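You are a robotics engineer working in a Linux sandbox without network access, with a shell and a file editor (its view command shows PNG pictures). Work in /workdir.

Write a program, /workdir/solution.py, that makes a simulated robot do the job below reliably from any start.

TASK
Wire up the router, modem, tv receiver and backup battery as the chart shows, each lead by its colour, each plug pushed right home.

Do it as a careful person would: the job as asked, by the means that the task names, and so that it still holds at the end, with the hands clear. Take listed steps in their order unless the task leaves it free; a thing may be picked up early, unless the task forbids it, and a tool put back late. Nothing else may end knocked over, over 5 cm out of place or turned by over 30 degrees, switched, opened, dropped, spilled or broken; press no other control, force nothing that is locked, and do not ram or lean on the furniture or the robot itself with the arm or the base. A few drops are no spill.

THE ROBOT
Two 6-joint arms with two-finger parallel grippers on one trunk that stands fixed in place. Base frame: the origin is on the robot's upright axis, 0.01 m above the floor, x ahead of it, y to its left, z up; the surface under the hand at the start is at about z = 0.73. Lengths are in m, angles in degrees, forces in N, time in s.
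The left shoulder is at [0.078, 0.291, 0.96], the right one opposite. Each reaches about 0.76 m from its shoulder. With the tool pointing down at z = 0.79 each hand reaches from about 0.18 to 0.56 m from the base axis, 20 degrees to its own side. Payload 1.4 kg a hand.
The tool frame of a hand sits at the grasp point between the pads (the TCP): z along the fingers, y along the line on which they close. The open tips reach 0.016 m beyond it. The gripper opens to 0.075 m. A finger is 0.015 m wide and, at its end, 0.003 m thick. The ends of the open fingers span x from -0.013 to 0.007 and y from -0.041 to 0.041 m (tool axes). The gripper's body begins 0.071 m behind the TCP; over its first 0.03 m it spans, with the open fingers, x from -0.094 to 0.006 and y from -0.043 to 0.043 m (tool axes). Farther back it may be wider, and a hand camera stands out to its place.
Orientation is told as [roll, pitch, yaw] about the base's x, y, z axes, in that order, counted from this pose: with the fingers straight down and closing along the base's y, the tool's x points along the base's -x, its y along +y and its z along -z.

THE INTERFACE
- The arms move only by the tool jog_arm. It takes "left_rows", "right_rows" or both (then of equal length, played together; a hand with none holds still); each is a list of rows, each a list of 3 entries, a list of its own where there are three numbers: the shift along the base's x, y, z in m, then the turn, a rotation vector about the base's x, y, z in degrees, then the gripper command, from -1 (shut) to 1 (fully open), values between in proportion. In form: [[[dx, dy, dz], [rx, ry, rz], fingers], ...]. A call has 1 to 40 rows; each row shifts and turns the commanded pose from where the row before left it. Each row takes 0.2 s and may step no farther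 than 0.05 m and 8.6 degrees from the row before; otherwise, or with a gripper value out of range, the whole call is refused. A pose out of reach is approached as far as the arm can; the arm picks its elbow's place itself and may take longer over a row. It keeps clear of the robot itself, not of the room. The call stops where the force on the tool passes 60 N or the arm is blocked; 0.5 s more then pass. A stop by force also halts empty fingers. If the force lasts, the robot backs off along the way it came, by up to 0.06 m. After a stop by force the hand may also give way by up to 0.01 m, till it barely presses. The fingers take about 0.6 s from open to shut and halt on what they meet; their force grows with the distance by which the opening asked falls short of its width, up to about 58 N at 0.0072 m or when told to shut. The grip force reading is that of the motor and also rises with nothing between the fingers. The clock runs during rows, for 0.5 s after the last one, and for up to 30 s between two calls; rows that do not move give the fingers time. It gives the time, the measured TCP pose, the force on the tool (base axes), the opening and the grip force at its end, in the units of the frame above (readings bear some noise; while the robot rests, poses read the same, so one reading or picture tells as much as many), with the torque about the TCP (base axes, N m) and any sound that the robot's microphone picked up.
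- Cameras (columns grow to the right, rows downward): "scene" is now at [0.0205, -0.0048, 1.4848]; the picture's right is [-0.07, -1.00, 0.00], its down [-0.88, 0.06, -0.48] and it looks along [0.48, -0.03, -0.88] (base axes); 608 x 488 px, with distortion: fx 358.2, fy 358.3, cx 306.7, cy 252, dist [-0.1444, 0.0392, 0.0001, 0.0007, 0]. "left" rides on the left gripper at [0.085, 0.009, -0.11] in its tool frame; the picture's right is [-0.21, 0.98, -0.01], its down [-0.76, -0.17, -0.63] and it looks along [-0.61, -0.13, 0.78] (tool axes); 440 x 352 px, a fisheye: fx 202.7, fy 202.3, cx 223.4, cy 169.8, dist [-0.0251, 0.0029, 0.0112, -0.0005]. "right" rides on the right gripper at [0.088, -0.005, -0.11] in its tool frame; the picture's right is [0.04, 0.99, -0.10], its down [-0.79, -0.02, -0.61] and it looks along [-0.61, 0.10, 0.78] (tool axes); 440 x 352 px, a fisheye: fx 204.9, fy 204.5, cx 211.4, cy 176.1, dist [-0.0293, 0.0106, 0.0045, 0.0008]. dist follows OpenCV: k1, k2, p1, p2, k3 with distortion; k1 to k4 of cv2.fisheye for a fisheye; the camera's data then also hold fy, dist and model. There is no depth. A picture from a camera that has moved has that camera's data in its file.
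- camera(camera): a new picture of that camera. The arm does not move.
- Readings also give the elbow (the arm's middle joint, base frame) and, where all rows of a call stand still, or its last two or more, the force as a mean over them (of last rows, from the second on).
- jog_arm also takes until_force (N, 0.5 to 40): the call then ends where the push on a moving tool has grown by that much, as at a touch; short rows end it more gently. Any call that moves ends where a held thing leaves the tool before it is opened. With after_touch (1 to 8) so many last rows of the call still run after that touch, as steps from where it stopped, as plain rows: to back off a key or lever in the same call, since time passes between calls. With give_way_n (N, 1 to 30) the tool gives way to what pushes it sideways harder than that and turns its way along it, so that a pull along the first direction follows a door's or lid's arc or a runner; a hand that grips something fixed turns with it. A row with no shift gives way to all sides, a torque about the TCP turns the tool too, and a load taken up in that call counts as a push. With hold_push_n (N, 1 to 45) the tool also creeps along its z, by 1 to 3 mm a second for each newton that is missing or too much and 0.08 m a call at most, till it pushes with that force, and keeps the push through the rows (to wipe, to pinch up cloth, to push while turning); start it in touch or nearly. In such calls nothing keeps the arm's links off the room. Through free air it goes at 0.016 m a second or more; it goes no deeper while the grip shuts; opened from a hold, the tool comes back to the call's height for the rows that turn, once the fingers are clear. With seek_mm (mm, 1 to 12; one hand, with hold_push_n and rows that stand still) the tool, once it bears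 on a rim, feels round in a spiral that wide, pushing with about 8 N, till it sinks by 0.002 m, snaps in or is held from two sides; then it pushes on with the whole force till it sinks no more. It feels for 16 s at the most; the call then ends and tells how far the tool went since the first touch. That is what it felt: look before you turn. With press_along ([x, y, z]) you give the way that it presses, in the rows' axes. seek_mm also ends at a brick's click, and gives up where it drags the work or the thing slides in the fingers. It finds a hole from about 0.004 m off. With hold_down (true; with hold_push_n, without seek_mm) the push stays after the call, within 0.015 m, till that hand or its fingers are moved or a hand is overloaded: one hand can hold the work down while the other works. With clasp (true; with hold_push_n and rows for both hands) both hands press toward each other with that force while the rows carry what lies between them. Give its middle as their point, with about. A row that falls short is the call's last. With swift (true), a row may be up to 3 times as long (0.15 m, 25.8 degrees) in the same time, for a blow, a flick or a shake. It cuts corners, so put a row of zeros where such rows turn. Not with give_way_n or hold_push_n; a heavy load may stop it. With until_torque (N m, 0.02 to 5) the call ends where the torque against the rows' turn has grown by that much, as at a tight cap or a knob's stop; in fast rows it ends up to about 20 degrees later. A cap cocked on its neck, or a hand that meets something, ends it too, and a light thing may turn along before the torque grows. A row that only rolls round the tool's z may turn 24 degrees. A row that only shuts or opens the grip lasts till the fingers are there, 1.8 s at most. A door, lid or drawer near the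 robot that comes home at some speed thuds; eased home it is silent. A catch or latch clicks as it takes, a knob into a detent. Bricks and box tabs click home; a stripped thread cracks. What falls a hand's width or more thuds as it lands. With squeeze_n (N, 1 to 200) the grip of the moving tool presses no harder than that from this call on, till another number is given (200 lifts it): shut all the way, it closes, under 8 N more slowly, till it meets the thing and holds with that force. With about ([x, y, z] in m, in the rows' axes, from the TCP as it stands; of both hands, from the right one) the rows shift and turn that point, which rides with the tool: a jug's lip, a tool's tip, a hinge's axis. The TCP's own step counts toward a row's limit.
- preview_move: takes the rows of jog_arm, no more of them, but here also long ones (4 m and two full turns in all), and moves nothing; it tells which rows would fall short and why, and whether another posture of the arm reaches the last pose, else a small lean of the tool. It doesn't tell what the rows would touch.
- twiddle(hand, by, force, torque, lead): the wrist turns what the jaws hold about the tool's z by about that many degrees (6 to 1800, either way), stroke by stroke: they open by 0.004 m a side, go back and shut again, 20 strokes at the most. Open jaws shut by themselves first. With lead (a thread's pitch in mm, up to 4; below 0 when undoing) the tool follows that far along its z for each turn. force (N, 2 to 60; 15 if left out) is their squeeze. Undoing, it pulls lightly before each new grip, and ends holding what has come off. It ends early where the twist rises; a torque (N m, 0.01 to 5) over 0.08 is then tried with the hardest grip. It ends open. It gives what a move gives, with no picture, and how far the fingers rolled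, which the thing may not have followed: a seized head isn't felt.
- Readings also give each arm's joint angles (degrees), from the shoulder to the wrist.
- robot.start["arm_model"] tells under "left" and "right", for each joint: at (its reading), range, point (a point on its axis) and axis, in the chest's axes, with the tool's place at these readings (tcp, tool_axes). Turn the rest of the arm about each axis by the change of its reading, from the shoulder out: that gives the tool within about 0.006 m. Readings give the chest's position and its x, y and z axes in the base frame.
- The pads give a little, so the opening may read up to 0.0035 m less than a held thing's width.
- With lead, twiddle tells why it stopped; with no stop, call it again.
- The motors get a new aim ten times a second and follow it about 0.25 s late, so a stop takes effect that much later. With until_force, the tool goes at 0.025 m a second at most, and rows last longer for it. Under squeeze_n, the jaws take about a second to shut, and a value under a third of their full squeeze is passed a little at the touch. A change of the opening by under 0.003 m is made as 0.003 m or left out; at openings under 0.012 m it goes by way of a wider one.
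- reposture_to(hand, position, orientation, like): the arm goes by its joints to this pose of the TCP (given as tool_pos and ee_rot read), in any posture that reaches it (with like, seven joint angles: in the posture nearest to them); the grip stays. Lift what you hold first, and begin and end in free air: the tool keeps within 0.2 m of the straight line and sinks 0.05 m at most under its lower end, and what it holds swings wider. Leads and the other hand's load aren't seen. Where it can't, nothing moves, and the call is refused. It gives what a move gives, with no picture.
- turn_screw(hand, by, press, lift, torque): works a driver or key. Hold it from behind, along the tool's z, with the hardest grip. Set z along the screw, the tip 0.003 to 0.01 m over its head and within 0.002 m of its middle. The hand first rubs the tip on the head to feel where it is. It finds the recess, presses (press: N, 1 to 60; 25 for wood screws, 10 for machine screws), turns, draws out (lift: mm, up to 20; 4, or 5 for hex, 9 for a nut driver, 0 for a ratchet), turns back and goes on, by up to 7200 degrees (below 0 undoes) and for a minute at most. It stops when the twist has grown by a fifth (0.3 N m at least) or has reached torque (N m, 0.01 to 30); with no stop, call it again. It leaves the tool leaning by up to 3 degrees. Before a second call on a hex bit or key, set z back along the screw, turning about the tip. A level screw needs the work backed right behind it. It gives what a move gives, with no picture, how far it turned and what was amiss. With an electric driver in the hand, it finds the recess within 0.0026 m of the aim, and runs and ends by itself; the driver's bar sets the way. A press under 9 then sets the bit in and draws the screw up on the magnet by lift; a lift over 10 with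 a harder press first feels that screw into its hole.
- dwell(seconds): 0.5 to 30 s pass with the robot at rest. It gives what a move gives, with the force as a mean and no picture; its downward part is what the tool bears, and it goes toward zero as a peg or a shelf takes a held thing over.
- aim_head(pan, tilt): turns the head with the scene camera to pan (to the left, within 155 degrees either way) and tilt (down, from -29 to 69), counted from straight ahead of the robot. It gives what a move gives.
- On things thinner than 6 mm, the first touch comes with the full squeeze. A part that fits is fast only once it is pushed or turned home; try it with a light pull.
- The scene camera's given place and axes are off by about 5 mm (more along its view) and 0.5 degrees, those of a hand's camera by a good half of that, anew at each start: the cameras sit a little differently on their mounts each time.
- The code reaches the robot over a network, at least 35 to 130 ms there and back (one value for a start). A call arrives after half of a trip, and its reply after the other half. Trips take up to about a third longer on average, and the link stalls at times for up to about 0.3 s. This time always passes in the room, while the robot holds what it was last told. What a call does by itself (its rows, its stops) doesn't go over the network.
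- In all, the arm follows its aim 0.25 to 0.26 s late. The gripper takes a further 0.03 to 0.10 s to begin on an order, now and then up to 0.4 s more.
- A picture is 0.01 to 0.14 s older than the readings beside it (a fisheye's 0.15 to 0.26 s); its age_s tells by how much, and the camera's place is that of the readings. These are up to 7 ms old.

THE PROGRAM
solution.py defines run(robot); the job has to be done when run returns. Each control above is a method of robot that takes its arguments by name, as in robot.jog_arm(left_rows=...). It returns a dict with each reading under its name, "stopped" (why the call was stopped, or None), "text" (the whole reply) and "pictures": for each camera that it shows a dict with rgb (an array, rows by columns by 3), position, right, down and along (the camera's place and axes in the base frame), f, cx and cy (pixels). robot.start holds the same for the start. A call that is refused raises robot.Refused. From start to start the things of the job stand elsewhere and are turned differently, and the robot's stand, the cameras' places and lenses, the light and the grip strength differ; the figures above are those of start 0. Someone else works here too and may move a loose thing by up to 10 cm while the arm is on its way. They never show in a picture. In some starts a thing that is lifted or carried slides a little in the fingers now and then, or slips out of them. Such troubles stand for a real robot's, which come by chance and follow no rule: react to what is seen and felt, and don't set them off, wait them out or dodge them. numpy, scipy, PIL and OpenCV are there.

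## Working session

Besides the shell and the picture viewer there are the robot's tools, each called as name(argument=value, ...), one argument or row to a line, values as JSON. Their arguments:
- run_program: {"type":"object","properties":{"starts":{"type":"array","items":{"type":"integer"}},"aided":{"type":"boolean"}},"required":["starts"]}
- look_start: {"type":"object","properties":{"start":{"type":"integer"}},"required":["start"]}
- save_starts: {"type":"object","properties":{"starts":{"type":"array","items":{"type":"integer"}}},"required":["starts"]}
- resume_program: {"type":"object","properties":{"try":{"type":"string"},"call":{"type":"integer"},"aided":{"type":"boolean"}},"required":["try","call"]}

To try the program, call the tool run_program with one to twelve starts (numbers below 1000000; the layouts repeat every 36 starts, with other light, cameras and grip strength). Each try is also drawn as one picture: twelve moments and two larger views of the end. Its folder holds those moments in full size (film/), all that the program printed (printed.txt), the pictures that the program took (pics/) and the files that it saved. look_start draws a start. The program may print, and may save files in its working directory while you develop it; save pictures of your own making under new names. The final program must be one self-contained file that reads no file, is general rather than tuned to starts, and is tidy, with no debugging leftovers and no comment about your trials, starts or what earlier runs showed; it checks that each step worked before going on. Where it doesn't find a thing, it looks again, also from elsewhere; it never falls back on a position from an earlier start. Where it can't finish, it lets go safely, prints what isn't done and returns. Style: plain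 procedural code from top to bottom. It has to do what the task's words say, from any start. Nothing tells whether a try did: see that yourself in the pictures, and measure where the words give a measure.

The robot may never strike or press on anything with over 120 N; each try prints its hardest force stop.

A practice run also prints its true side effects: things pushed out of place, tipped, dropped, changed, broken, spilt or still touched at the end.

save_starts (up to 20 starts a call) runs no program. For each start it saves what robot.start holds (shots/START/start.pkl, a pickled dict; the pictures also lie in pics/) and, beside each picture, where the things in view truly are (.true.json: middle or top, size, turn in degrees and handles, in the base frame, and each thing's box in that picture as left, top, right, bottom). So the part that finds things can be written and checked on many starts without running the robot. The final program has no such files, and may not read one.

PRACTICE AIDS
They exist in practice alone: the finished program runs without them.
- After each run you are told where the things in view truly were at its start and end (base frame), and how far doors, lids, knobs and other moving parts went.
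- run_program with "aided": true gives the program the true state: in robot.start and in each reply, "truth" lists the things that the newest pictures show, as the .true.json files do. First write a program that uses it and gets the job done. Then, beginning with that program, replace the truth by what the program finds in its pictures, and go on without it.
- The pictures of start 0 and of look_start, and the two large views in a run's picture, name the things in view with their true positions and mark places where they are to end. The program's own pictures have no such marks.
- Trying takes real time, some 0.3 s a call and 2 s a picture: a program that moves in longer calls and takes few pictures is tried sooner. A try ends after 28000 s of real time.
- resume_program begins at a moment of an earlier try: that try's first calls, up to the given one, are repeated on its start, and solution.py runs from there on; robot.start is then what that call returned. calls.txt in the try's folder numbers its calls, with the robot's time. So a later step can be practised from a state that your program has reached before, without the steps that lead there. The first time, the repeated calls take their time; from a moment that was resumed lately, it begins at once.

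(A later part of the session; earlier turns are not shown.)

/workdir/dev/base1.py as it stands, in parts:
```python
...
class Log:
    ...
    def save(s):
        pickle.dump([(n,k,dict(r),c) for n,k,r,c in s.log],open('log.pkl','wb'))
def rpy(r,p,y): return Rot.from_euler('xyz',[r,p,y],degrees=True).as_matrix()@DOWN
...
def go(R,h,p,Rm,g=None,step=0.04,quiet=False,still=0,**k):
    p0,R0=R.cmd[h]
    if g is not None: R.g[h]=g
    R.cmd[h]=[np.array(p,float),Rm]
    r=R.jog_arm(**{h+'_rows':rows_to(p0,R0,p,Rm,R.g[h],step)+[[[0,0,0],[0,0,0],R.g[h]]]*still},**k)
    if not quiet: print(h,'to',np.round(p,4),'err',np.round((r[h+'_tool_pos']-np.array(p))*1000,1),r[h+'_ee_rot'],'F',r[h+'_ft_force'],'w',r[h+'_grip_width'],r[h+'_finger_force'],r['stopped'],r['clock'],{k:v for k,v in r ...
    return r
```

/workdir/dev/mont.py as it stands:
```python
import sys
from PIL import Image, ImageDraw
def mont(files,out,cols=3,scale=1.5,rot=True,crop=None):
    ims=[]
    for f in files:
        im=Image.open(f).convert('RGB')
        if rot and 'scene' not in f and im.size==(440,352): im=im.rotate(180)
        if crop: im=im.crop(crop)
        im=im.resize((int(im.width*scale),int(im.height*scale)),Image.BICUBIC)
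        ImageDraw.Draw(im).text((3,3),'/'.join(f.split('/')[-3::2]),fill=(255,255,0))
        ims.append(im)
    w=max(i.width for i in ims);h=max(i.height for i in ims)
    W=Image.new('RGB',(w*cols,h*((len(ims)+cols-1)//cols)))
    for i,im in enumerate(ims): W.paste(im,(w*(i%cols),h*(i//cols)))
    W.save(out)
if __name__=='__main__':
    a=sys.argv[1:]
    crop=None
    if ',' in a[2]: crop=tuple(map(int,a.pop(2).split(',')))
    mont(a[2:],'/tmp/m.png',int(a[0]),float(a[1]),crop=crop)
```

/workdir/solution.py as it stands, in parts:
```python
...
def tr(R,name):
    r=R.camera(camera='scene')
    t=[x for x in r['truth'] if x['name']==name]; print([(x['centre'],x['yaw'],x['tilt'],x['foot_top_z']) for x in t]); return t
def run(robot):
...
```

```bash
cd /workdir; D=$(ls -d runs/* | tail -1); cut -c1-250 $D/out.txt; python3 dev/mont.py 4 1.0 $(ls $D/pics/*.png | grep -v 000_ | grep -v scene)
```

```text
right to [ 0.12 -0.55  1.  ] err [-3.6  3.9  0.2] [-0.4, 0.8, -60.1] F [-0.6, 6.3, -3.3] w 0.075 0.1 None 2.8 {}
left to [0.35 0.05 0.85] err [-3.2  0.8  4.3] [-0.3, 0.6, -0.1] F [-5.8, 5.0, 0.6] w 0.0118 0.0 None 4.4 {}
right to [ 0.33 -0.12  0.93] err [-4.1 -4.8 -1.6] [0.8, -49.3, 88.6] F [-5.9, -2.0, -1.5] w 0.075 0.1 None 9.1 {}
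right to [ 0.33 -0.03  0.9 ] err [-4.1 -4.   0.5] [0.9, -49.9, 89.3] F [-5.5, -5.0, -0.4] w 0.075 0.1 None 10.4 {}
left to [0.33 0.   0.84] err [14.8 39.9  4.3] [0.4, -4.2, -0.4] F [4.9, -3.7, -0.2] w 0.0 44.9 None 11.9 {'left hand out of reach, approached as far as the arm can': 'row 1 (row 1: the arm would meet the other arm; short by 0.003 m and 2.0 degrees)'}
right to [ 0.33 -0.2   0.93] err [-1.9 -0.3 -5.5] [0.7, -29.9, 60.1] F [4.4, 0.5, 0.3] w 0.075 0.1 None 13.9 {}
left to [0.2  0.3  0.95] err [14.2 38.1  3.9] [0.6, -4.9, -0.1] F [-1.5, -2.6, -4.4] w 0.0 44.6 None 16.3 {}
right to [ 0.345 -0.401  0.8  ] err [-2.8  2.8  1.9] [0.1, -24.5, -43.2] F [1.6, 1.9, 0.2] w 0.0342 0.0 None 19.8 {}
right to [ 0.345 -0.401  0.765] err [ 3.3 -0.6  3.2] [0.7, -25.4, -43.7] F [0.1, 1.2, 3.3] w 0.0342 0.0 None 20.7 {}
right to [ 0.345 -0.401  0.76 ] err [2.2 0.2 1.7] [0.4, -25.0, -43.7] F [-0.5, -0.2, 1.3] w 0.0342 0.1 None 21.7 {}
right to [ 0.345 -0.401  0.757] err [3.  0.2 2.8] [0.5, -25.1, -43.7] F [-0.3, -0.1, 3.3] w 0.0342 0.0 None 22.5 {}
right to [ 0.345 -0.401  0.754] err [3.7 0.1 3.3] [0.6, -25.2, -43.7] F [0.9, -0.2, 3.8] w 0.0342 0.0 None 23.4 {}
right to [ 0.345 -0.401  0.751] err [2.5 0.3 3.3] [0.5, -25.1, -43.7] F [1.0, -0.3, 2.6] w 0.0342 0.1 None 24.2 {}
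right to [ 0.345 -0.401  0.748] err [2.5 0.2 3.2] [0.6, -25.2, -43.7] F [1.5, -1.0, 2.9] w 0.0342 0.0 None 25.0 {}
right to [ 0.345 -0.401  0.745] err [2.1 0.1 4.9] [0.5, -25.1, -43.7] F [-2.1, 0.5, 6.6] w 0.034 0.1 None 25.9 {}
right to [ 0.345 -0.401  0.742] err [2.3 1.  7.6] [0.5, -25.1, -43.6] F [-2.8, 1.8, 12.2] w 0.034 0.1 None 26.7 {}
right to [ 0.345 -0.401  0.746] err [2.4 0.9 4.1] [0.5, -25.1, -43.7] F [0.1, 0.6, 6.7] w 0.034 0.1 None 27.7 {}
right to [ 0.345 -0.401  0.746] err [2.9 1.2 4.3] [0.7, -25.2, -43.7] F [-0.6, -0.3, 3.8] w 0.0132 58.0 None 28.7 {'left_mean force': [0.02, -1.36, -2.56], 'right_mean force': [-0.97, 0.21, 4.51]}
right to [ 0.345 -0.401  0.85 ] err [-3.7  3.3 -6.9] [0.0, -23.9, -43.5] F [-0.2, -0.4, -4.6] w 0.0132 58.1 None 30.1 {}
right to [ 0.35 -0.1   0.82] err [-4.1 -3.8 -2.8] [0.2, -24.6, -0.3] F [-4.2, -4.5, 1.2] w 0.0132 58.1 None 32.4 {}
[([0.33, -0.506, 0.736], 93.0, 90, [0.73, 0.742]), ([0.347, -0.111, 0.803], 92.0, 90, [0.796, 0.809])]
left to [0.33 0.05 0.88] err [15.6 44.9 10.1] [-0.1, -24.9, -89.3] F [-5.2, 3.4, -2.0] w 0.0745 0.0 None 35.7 {}
left to [ 0.33 -0.04  0.86] err [12.3 51.7 11.9] [-0.9, -25.6, -89.8] F [-4.4, 3.7, 0.0] w 0.0745 0.1 None 37.1 {'left hand out of reach, approached as far as the arm can': 'row 3 (row 3: the arm would meet the other arm; short by 0.008 m and 0.0 deg
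left to [ 0.33 -0.05  0.83] err [15.5 46.5  7.6] [0.2, -44.9, -90.3] F [4.9, -4.4, -1.3] w 0.0745 0.1 None 38.5 {}
[{'name': 'blue lead', 'centre': [0.55, 0.386, 0.733], 'corners': [[0.615, 0.353, 0.732], [0.621, 0.385, 0.732], [0.472, 0.43, 0.736], [0.47, 0.398, 0.736]], 'top_z': 0.736}, {'name': 'blue network plug', 'centre': [0.45, 0.409, 0.736], 'size': [0.01
```

View /tmp/m.png

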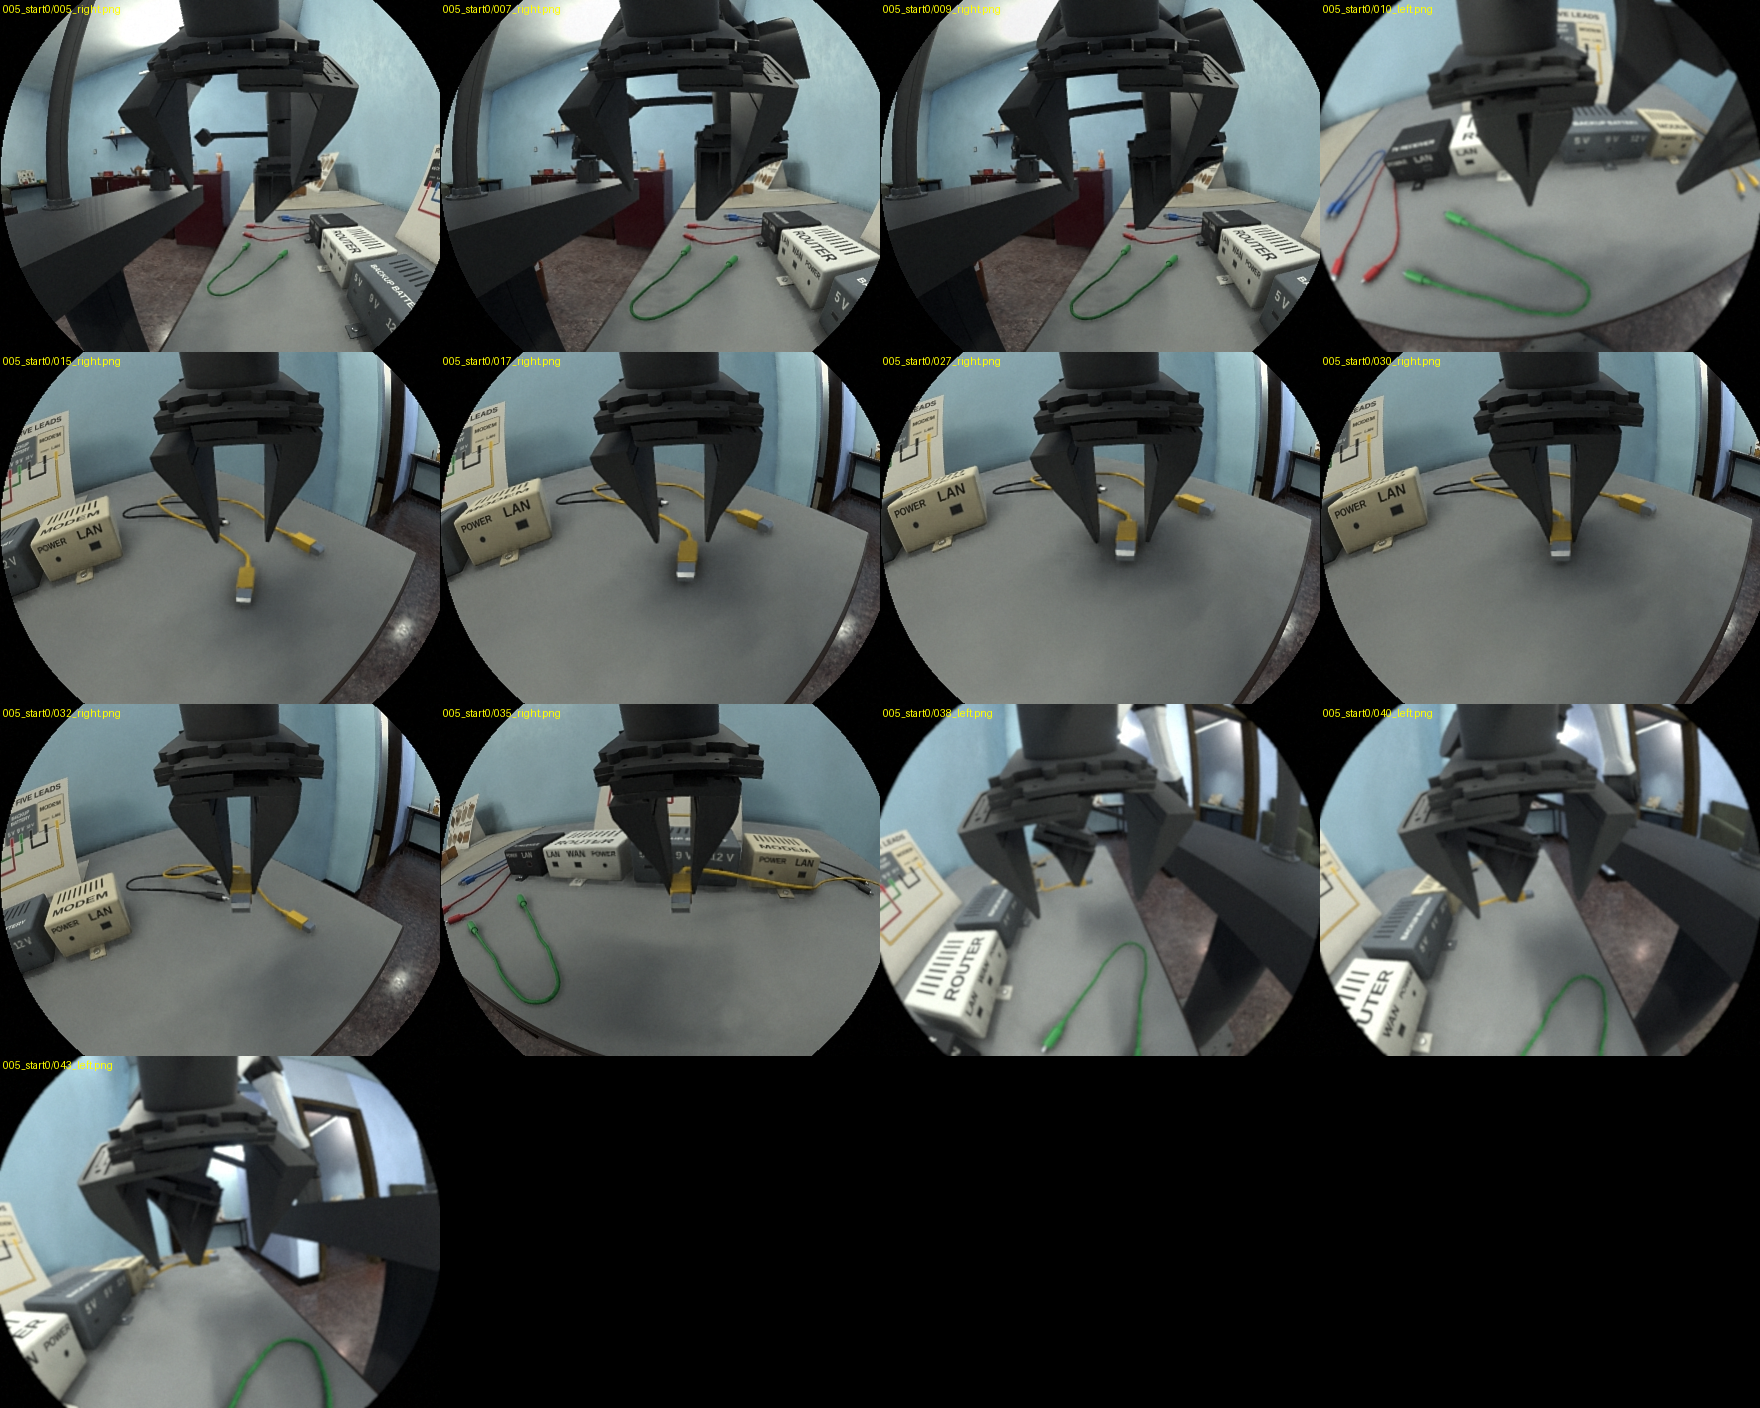

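```bash
cd /workdir; P=runs/005_start0/pics; python3 dev/mont.py 2 4.5 130,90,330,250 $P/007_right.png $P/040_left.png $P/043_left.png $P/035_right.png
```

```text
(no output)
```

View /tmp/m.png

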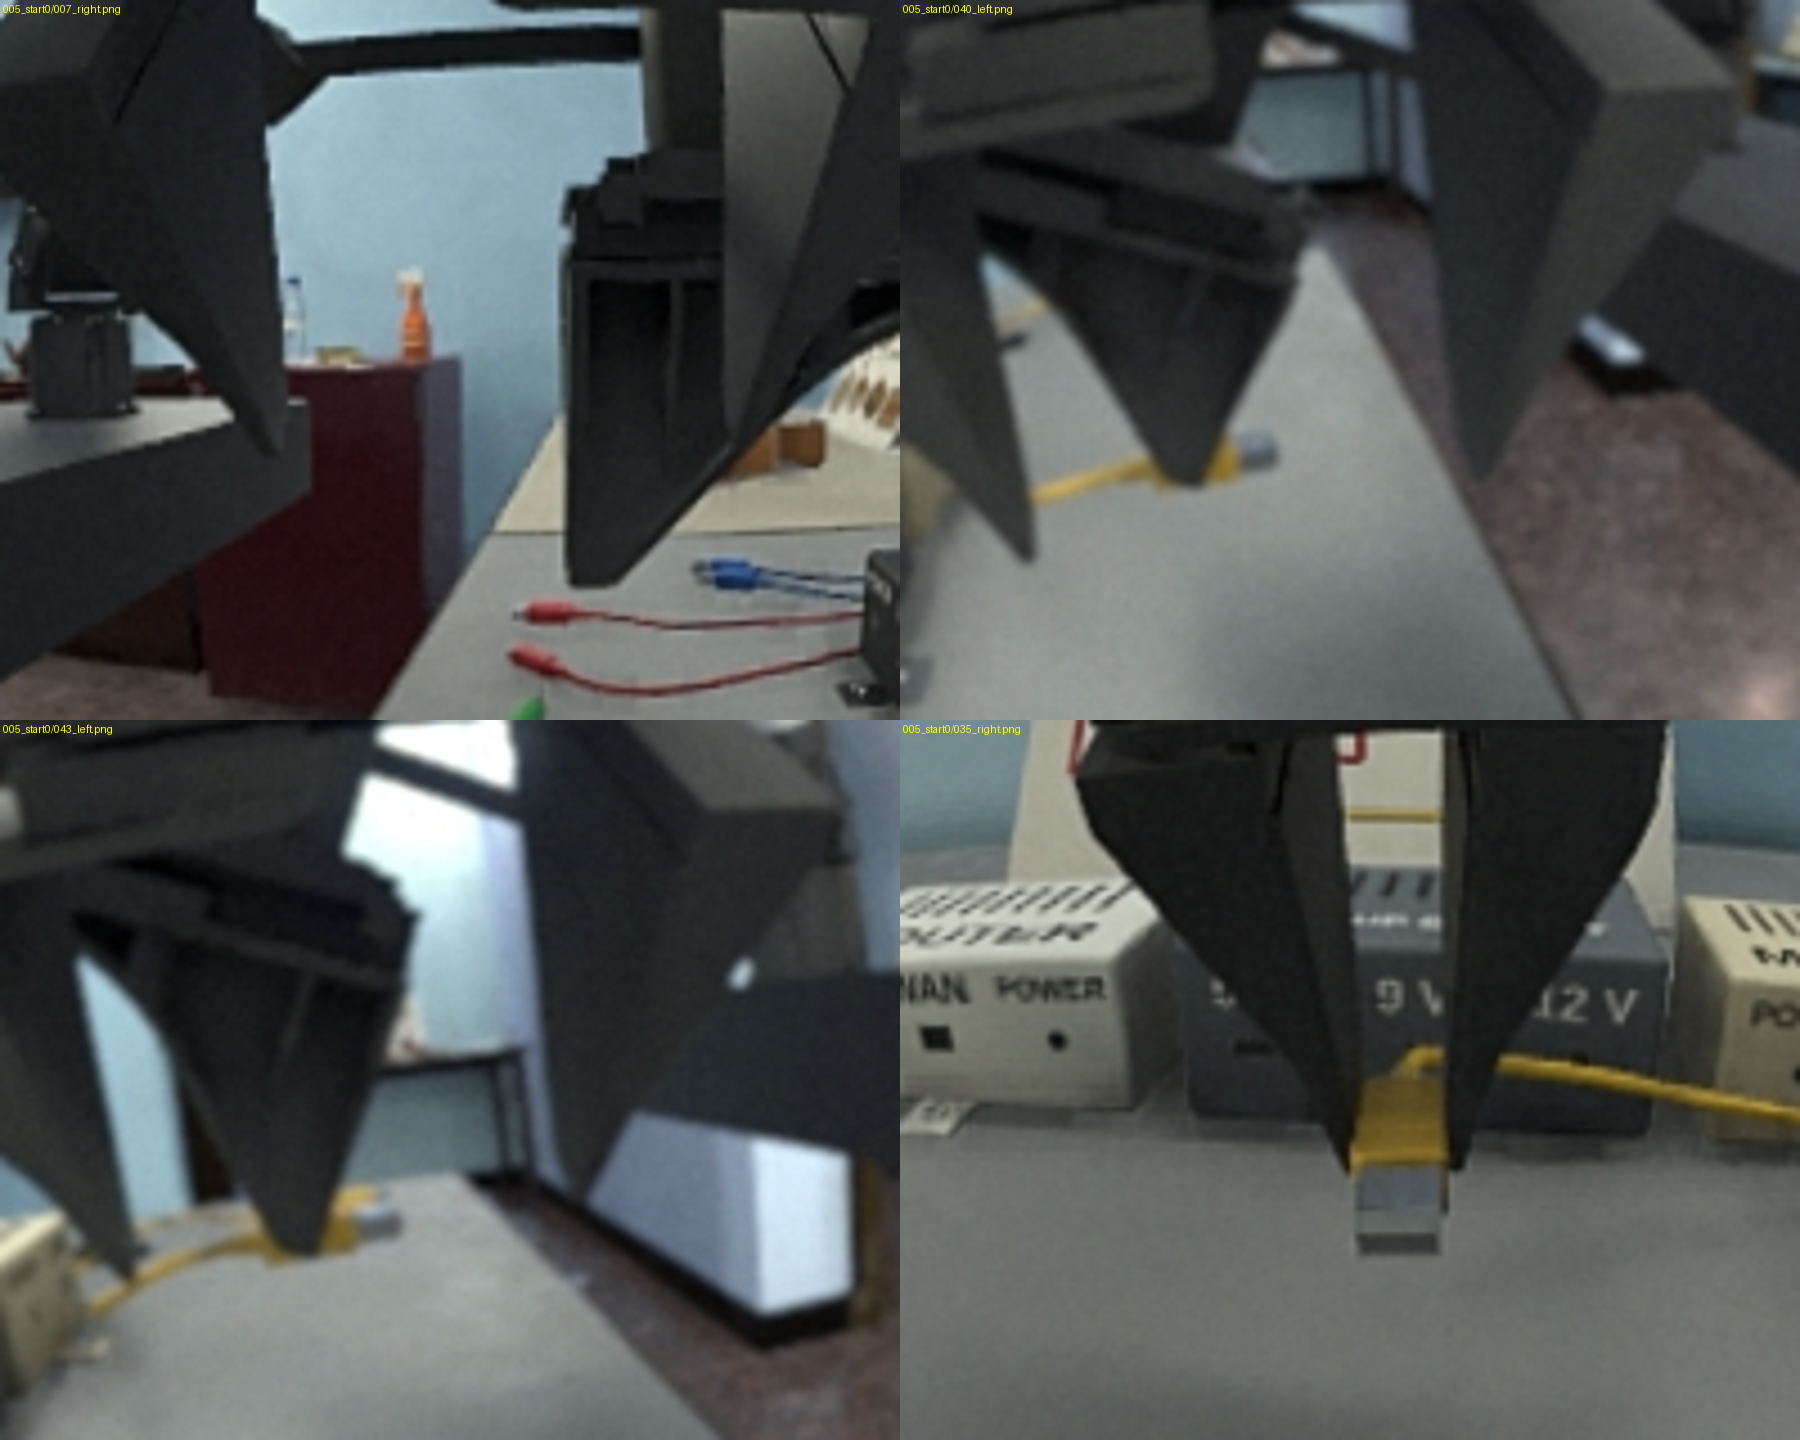

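```bash
cd /workdir/dev; cat base1.py > ../solution.py; cat >> ../solution.py <<'E'
def run(robot):
    import sys; sys.stdout=open('out.txt','w')
    R=Log(robot)
    try:
        go(R,'left',[0.12,0.55,1.0],rpy(0,0,60))
        for p,t,y in [([0.40,-0.25,0.85],-20,0),([0.46,-0.24,0.82],-50,-4),([0.53,-0.25,0.85],-60,-4),([0.47,-0.1,0.82],-50,-4),([0.53,-0.1,0.85],-60,-4),([0.47,0.04,0.82],-50,0),([0.53,0.04,0.85],-60,0),([0.47,0.15,0.82],-50,15),([0.52,0.19,0.85],-60,15),([0.38,0.1,0.85],-30,15),([0.38,0.0,0.82],-30,0),([0.38,-0.1,0.92],-10,0),([0.5,-0.1,0.92],-20,0),([0.42,-0.15,0.80],-30,50),([0.42,-0.1,0.80],-30,-40)]:
            go(R,'right',p,rpy(0,t,y),1); R.camera(camera='right')
        go(R,'right',[0.35,-0.3,0.9],rpy(0,0,0))
        for p,t,y in [([0.40,-0.40,0.77],-25,0),([0.40,-0.40,0.77],-50,46),([0.52,-0.44,0.77],-40,0),([0.50,-0.52,0.77],-45,-70)]:
            go(R,'right',p,rpy(0,t,y),1); R.camera(camera='right')
        go(R,'right',[0.35,-0.2,0.9],rpy(0,-30,0))
        for p,t,y in [([0.37,0.2,0.78],-45,30),([0.33,0.33,0.78],-55,80)]:
            go(R,'right',p,rpy(0,t,y),1); R.camera(camera='right')
    finally: R.save(); sys.stdout.flush()
E
```

```text
(no output)
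```

run_program(
  starts=[0],
  aided=true,
)

```text
start 0: the program ran to its end; ended at 46 s after 45 calls; force stops 0; side effects: none; picture: runs/006_start0/film.png
truly, at the start (base frame, m): blue lead middle [0.55, 0.386, 0.733]; blue network plug middle [0.45, 0.409, 0.736], turned 61.0 degrees; blue network plug middle [0.451, 0.438, 0.736], turned 70.0 degrees; red lead middle [0.471, 0.291, 0.732]; red round plug middle [0.323, 0.261, 0.736], turned 41.0 degrees; red flat plug middle [0.329, 0.346, 0.735], turned 81.0 degrees; green lead middle [0.313, 0.064, 0.733]; green round plug middle [0.321, 0.185, 0.736], turned -17.0 degrees; green round plug middle [0.402, 0.135, 0.736], turned -33.0 degrees; black lead middle [0.572, -0.394, 0.733]; black round plug middle [0.515, -0.462, 0.736], turned 103.0 degrees; black round plug middle [0.465, -0.444, 0.736], turned 119.0 degrees; yellow lead middle [0.501, -0.453, 0.735]; yellow network plug middle [0.349, -0.493, 0.736], turned 90.0 degrees; yellow network plug middle [0.345, -0.401, 0.736], turned 46.0 degrees
truly, at the end (base frame, m): blue lead middle [0.55, 0.386, 0.733]; blue network plug middle [0.45, 0.409, 0.736], turned 61.0 degrees; blue network plug middle [0.451, 0.438, 0.736], turned 70.0 degrees; red lead middle [0.471, 0.291, 0.732]; red round plug middle [0.323, 0.261, 0.736], turned 41.0 degrees; red flat plug middle [0.329, 0.346, 0.735], turned 81.0 degrees; green lead middle [0.313, 0.064, 0.733]; green round plug middle [0.321, 0.185, 0.736], turned -17.0 degrees; green round plug middle [0.402, 0.135, 0.736], turned -33.0 degrees; black lead middle [0.572, -0.394, 0.733]; black round plug middle [0.515, -0.462, 0.736], turned 103.0 degrees; black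 round plug middle [0.465, -0.444, 0.736], turned 119.0 degrees; yellow lead middle [0.501, -0.453, 0.735]; yellow network plug middle [0.349, -0.493, 0.736], turned 90.0 degrees; yellow network plug middle [0.345, -0.401, 0.736], turned 46.0 degrees
```

```bash
cd /workdir; D=$(ls -d runs/* | tail -1); grep reach $D/out.txt | cut -c1-300; python3 dev/mont.py 5 0.9 $(ls $D/pics/*.png | grep -v 000_ | grep -v scene)
```

```text
(no output)
```

View /tmp/m.png

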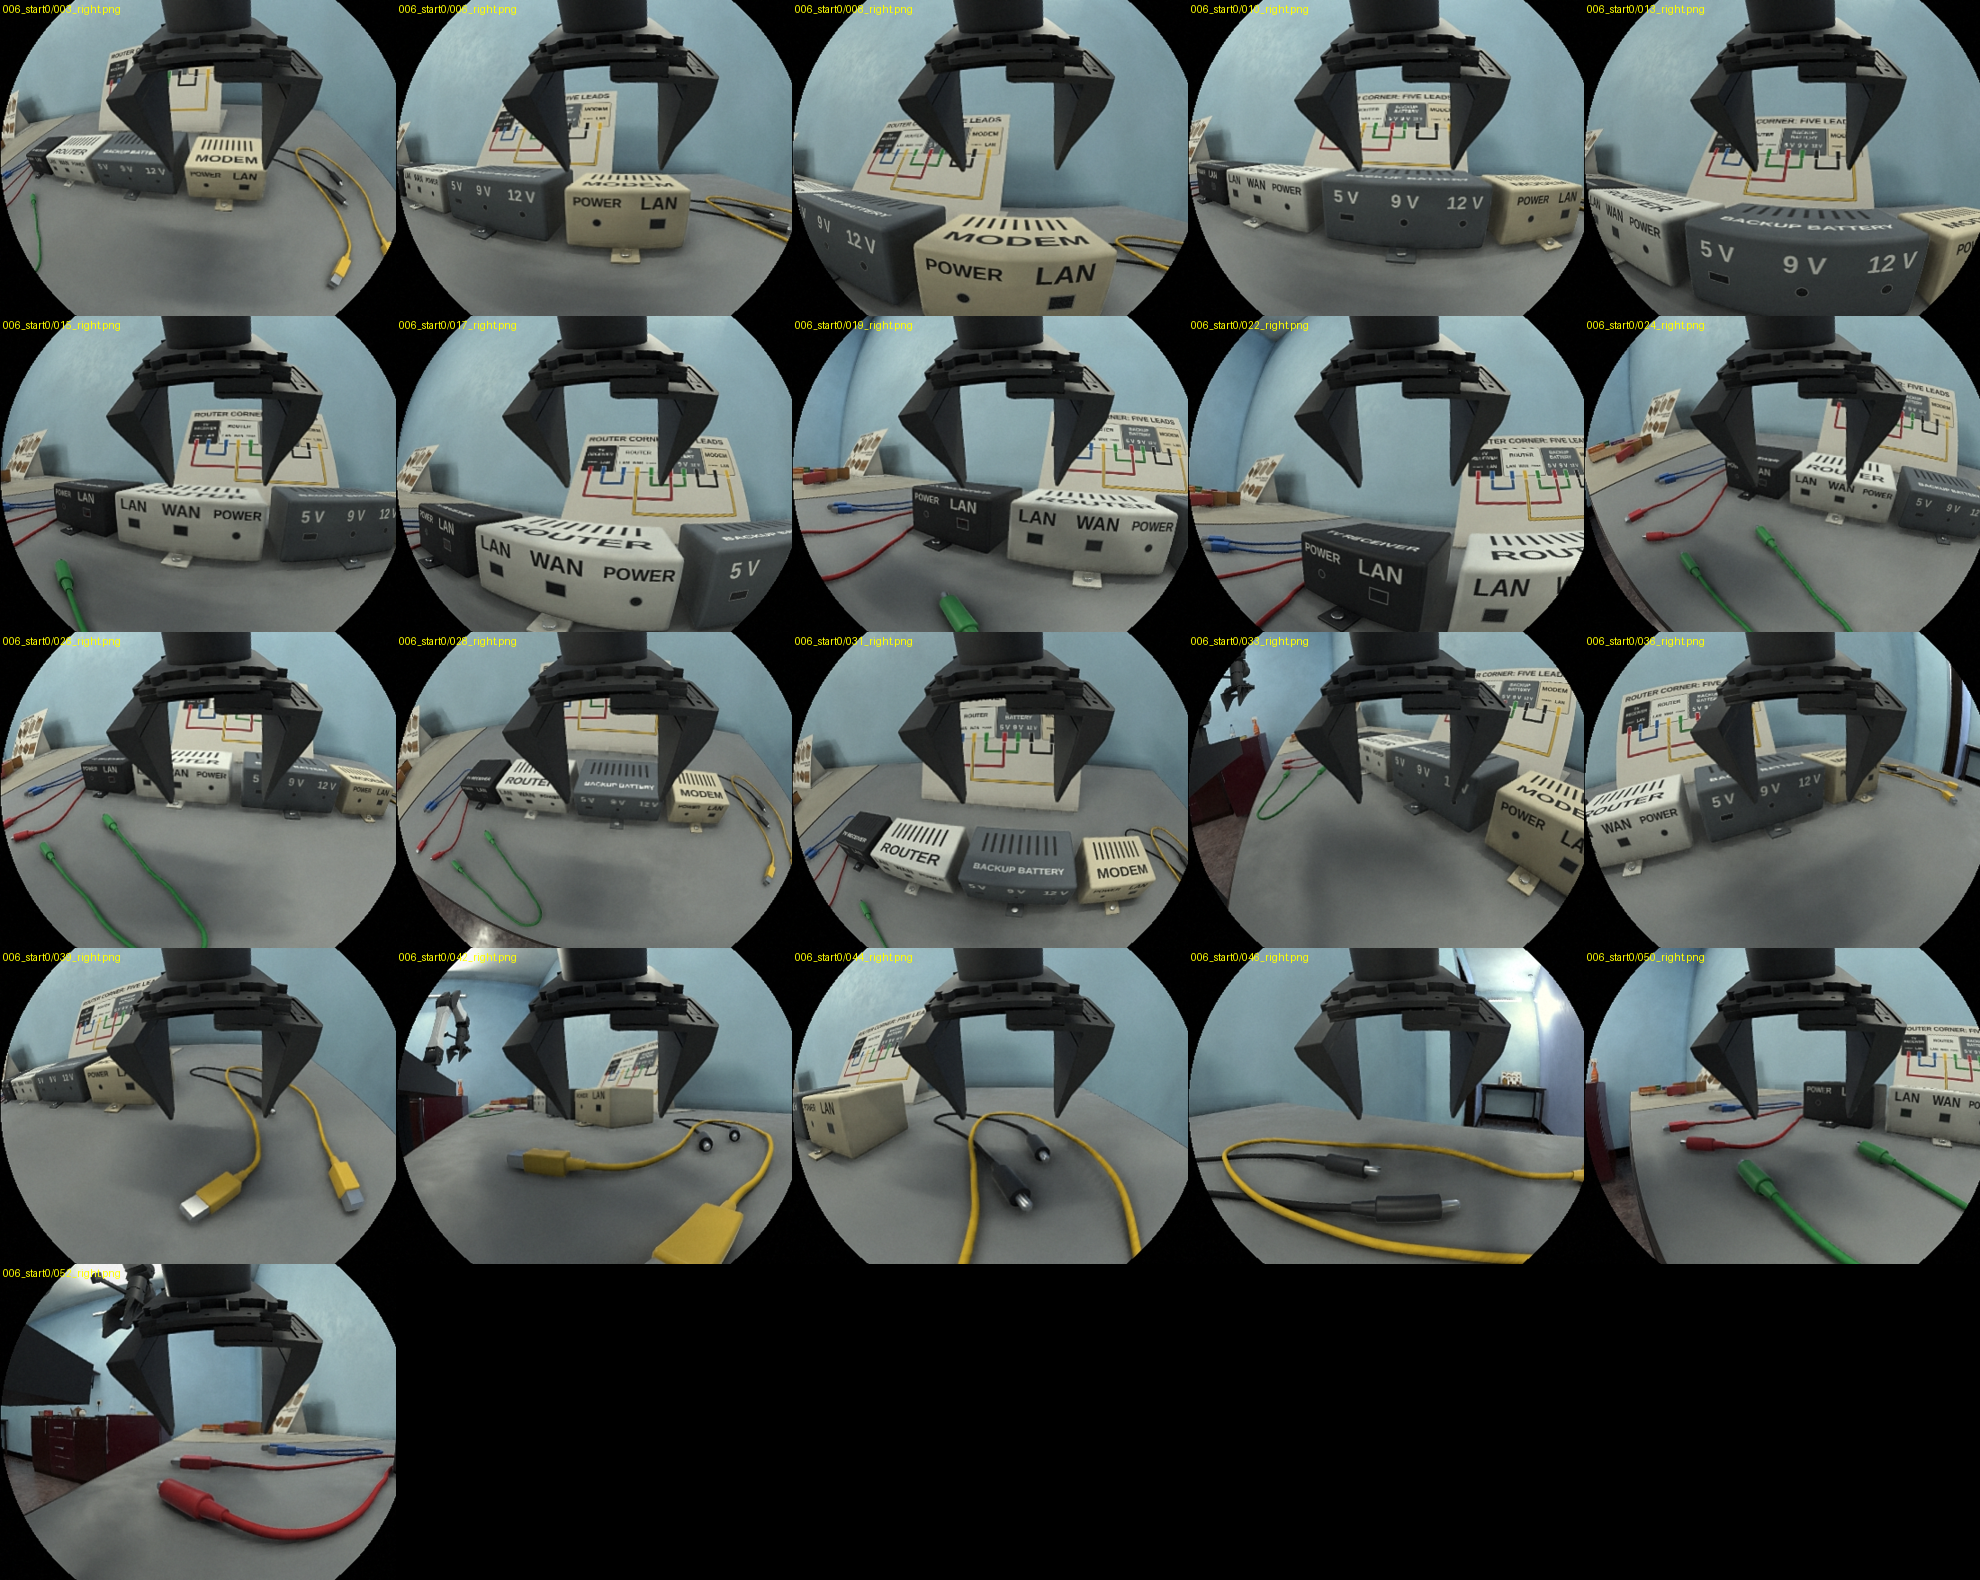

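```bash
cd /workdir/dev; cat > geo.py <<'E'
import numpy as np, cv2, pickle, json
from scipy.spatial.transform import Rotation as Rot
np.set_printoptions(precision=4,suppress=True,linewidth=200)
def load(d): return pickle.load(open(f'/workdir/runs/{d}/log.pkl','rb'))
def pics(L,cam): return [(i,e[2]['pictures'][cam]) for i,e in enumerate(L) if cam in e[2].get('pictures',{})]
def campose(p): return np.array([p['right'],p['down'],p['along']]).T,np.array(p['position'])
def lens(p,X):
    x,y,z=X[...,0],X[...,1],X[...,2];k=p['dist']
    if p['model']=='fisheye':
        r=np.hypot(x,y)+1e-12;t=np.arctan2(r,z);t2=t*t
        s=t*(1+t2*(k[0]+t2*(k[1]+t2*(k[2]+t2*k[3]))))/r
        u,v=x*s,y*s
    else:
        x=x/z;y=y/z;r2=x*x+y*y;s=1+r2*(k[0]+r2*(k[1]+r2*k[4]))
        u=x*s+2*k[2]*x*y+k[3]*(r2+2*x*x);v=y*s+k[2]*(r2+2*y*y)+2*k[3]*x*y
    return np.stack([p['f']*u+p['cx'],p['fy']*v+p['cy']],-1)
def proj(p,P,pose=None):
    R,t=pose or campose(p); return lens(p,(np.asarray(P)-t)@R)
def ortho(p,o,du,dv,w,h,pose=None):
    P=np.array(o)+np.arange(w)[None,:,None]*np.array(du)+np.arange(h)[:,None,None]*np.array(dv)
    uv=proj(p,P,pose).astype(np.float32)
    return cv2.remap(p['rgb'],uv[...,0],uv[...,1],cv2.INTER_CUBIC)
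def save(f,im): cv2.imwrite(f,im[...,::-1] if im.ndim==3 else im)
E
python3 - <<'E'
from geo import *
out=[]
for s in range(12):
    L=load(f'004_start{s}');p=pics(L,'scene')[-1][1];T=L[-1][2]['truth']
    z=np.median([t['foot_top_z'][0] for t in T if 'plug' in t['name']]); sc=np.mean([t['size'][2] for t in T if 'plug' in t['name']])/0.0476
    pan=np.radians(L[0][2]['head pan, tilt'][0])
    im=ortho(p,[0.72,0.37+0.5*np.tan(pan),z+0.056*sc],[0,-0.0012,0],[-0.0012,0,0],610,290)
    cv2.putText(im,f'{s} z{z:.3f} s{sc:.3f}',(5,20),0,0.6,(255,255,0),2);out.append(im)
save('/tmp/m.png',np.vstack([np.hstack(out[i:i+3]) for i in range(0,12,3)]))
E
```

```text
(no output)
```

View /tmp/m.png

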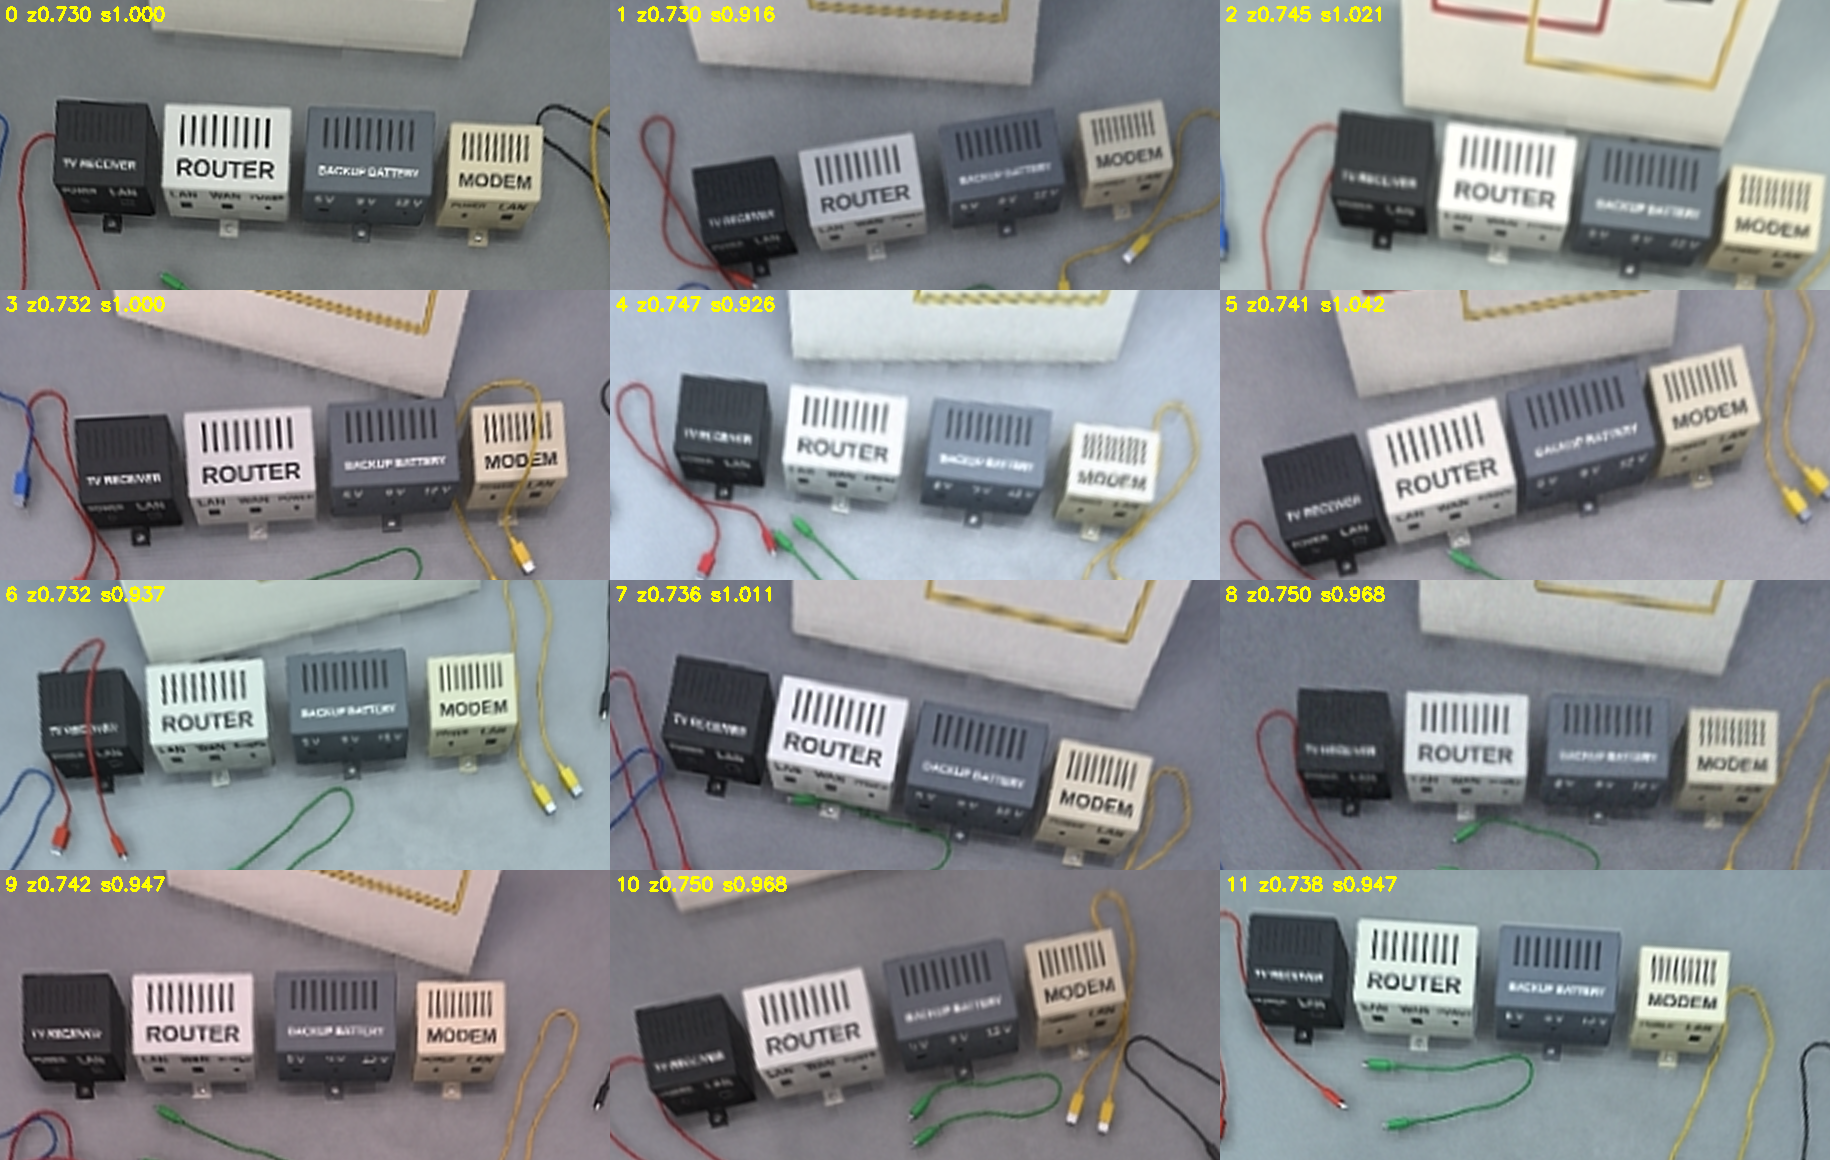

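```bash
cd /workdir/dev; cat > m1.py <<'E'
from geo import *
from scipy.optimize import least_squares
L=load('006_start0');P=[p for i,p in pics(L,'right')][1:]
SY=np.array([260,210,135,85,35,-35,-85,-135,-210,-260])/1000
CY=np.array([235,85,-85,-235])/1000; W=np.array([110,150,150,110])/1000
clicks={1:{'s5':(457,203),'s6':(485,208),'s7':(523,214),'s8':(597,222),'s9':(657,223),'w2':(481,232),'w3':(625,254),'l3':(566,185),'r3':(689,191),'L3':(582,172),'R3':(677,177)},
3:{'s2':(1236,192),'s3':(1257,198),'s4':(1286,206),'s5':(1346,217),'s6':(1403,222),'s7':(1462,223),'s8':(1531,218),'s9':(1565,214),'w1':(1254,221),'w2':(1401,255),'w3':(1549,243),'l2':(1323,181),'r2':(1489,186)},
5:{'s1':(87,512),'s2':(134,523),'s3':(180,530),'s4':(236,536),'s5':(310,537),'s6':(353,534),'w1':(176,559),'w2':(353,564),'w0':(72,533),'l1':(118,494),'r1':(263,502)},
7:{'s0':(926,514),'s1':(962,523),'s2':(1035,538),'s3':(1093,545),'s4':(1148,548),'w0':(938,542),'w1':(1087,577),'l1':(1009,502),'r1':(1176,513)},
12:{'w1':(913,887),'w2':(1015,909),'w3':(1113,908),'l3':(1083,883),'r3':(1154,881),'L3':(1083,838),'R3':(1148,837),'l1':(871,853),'r1':(953,876),'L1':(892,817),'R1':(965,825),'s8':(1097,894),'s9':(1133,894),'s3':(908,874),'s4':(937,883)}}
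def pt(k,g):
    i=int(k[1]);zs,xs,h,d=g
    if k[0]=='s': return [0,SY[i],zs]
    if k[0]=='w': return [xs,CY[i],0.003]
    return [0 if k[0].islower() else d-(0.01 if i==3 else 0),CY[i]+W[i]/2*(1 if k[0] in 'lL' else -1),h]
Rr=Rot.from_euler('z',-2.5,degrees=True).as_matrix();tr=np.array([0.50,0.01,0.73])
obs={};x0=[0.025,-0.012,0.055,0.1]
for i,c in clicks.items():
    obs[i]={k:np.array([439,351])-((np.array(v)-[396*(i%5),316*(i//5)]+.5)/0.9-.5) for k,v in c.items()}
    R,t=campose(P[i]);x0+=list(Rot.from_matrix(Rr.T@R).as_rotvec())+list(Rr.T@(t-tr))
def poses(x): return {i:(Rot.from_rotvec(x[4+6*n:7+6*n]).as_matrix(),x[7+6*n:10+6*n]) for n,i in enumerate(obs)}
def res(x):
    ps=poses(x);return np.concatenate([proj(P[i],pt(k,x[:4]),ps[i])-v for i in obs for k,v in obs[i].items()])
r=least_squares(res,x0,loss='soft_l1');print(r.x[:4],np.std(r.fun));ps=poses(r.x);p0=poses(np.array(x0))
for i in ps: print(i,(ps[i][1]-p0[i][1])*1000,np.degrees(Rot.from_matrix(ps[i][0]@p0[i][0].T).as_rotvec()))
pickle.dump(ps,open('/tmp/ps.pkl','wb'))
ims=[]
for b,i in enumerate([7,5,3,1]):
    im=ortho(P[i],[0,CY[b]+0.09,0.07],[0,-.0002,0],[0,0,-.0002],900,400,ps[i])
    im2=ortho(P[12],[0.11,CY[b]+0.09,r.x[2]],[0,-.0002,0],[-.0002,0,0],900,600,ps[12])
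    im=np.vstack([im2,im])
    for k in range(0,1000,50): im[k,::10]=(255,255,0)
    for k in range(0,900,50): im[::10,k]=(255,255,0)
    ims.append(im)
save('/tmp/m.png',np.vstack([np.hstack(ims[:2]),np.hstack(ims[2:])]))
from PIL import ImageFont,features,Image;print(features.check('freetype2'),ImageFont.load_default(40).getname(),Image.__version__)
E
python3 m1.py
```

```text
[ 0.0292 -0.0105  0.0598  0.0951] 2.314370115160309
1 [13.5707 30.0621 -4.1832] [-3.2598  0.7502  0.0096]
3 [ 13.9479  19.6193 -20.1894] [-3.5959 -4.9346  2.0845]
5 [ 14.9974  14.0449 -24.3015] [-3.7169 -6.2487  3.2245]
7 [25.7113 20.0266 -0.6965] [-4.4978  2.5244  1.2168]
12 [21.6691 24.9817  4.1371] [-1.5881  3.284   3.409 ]
True ('Aileron', 'Regular') 12.3.0
```

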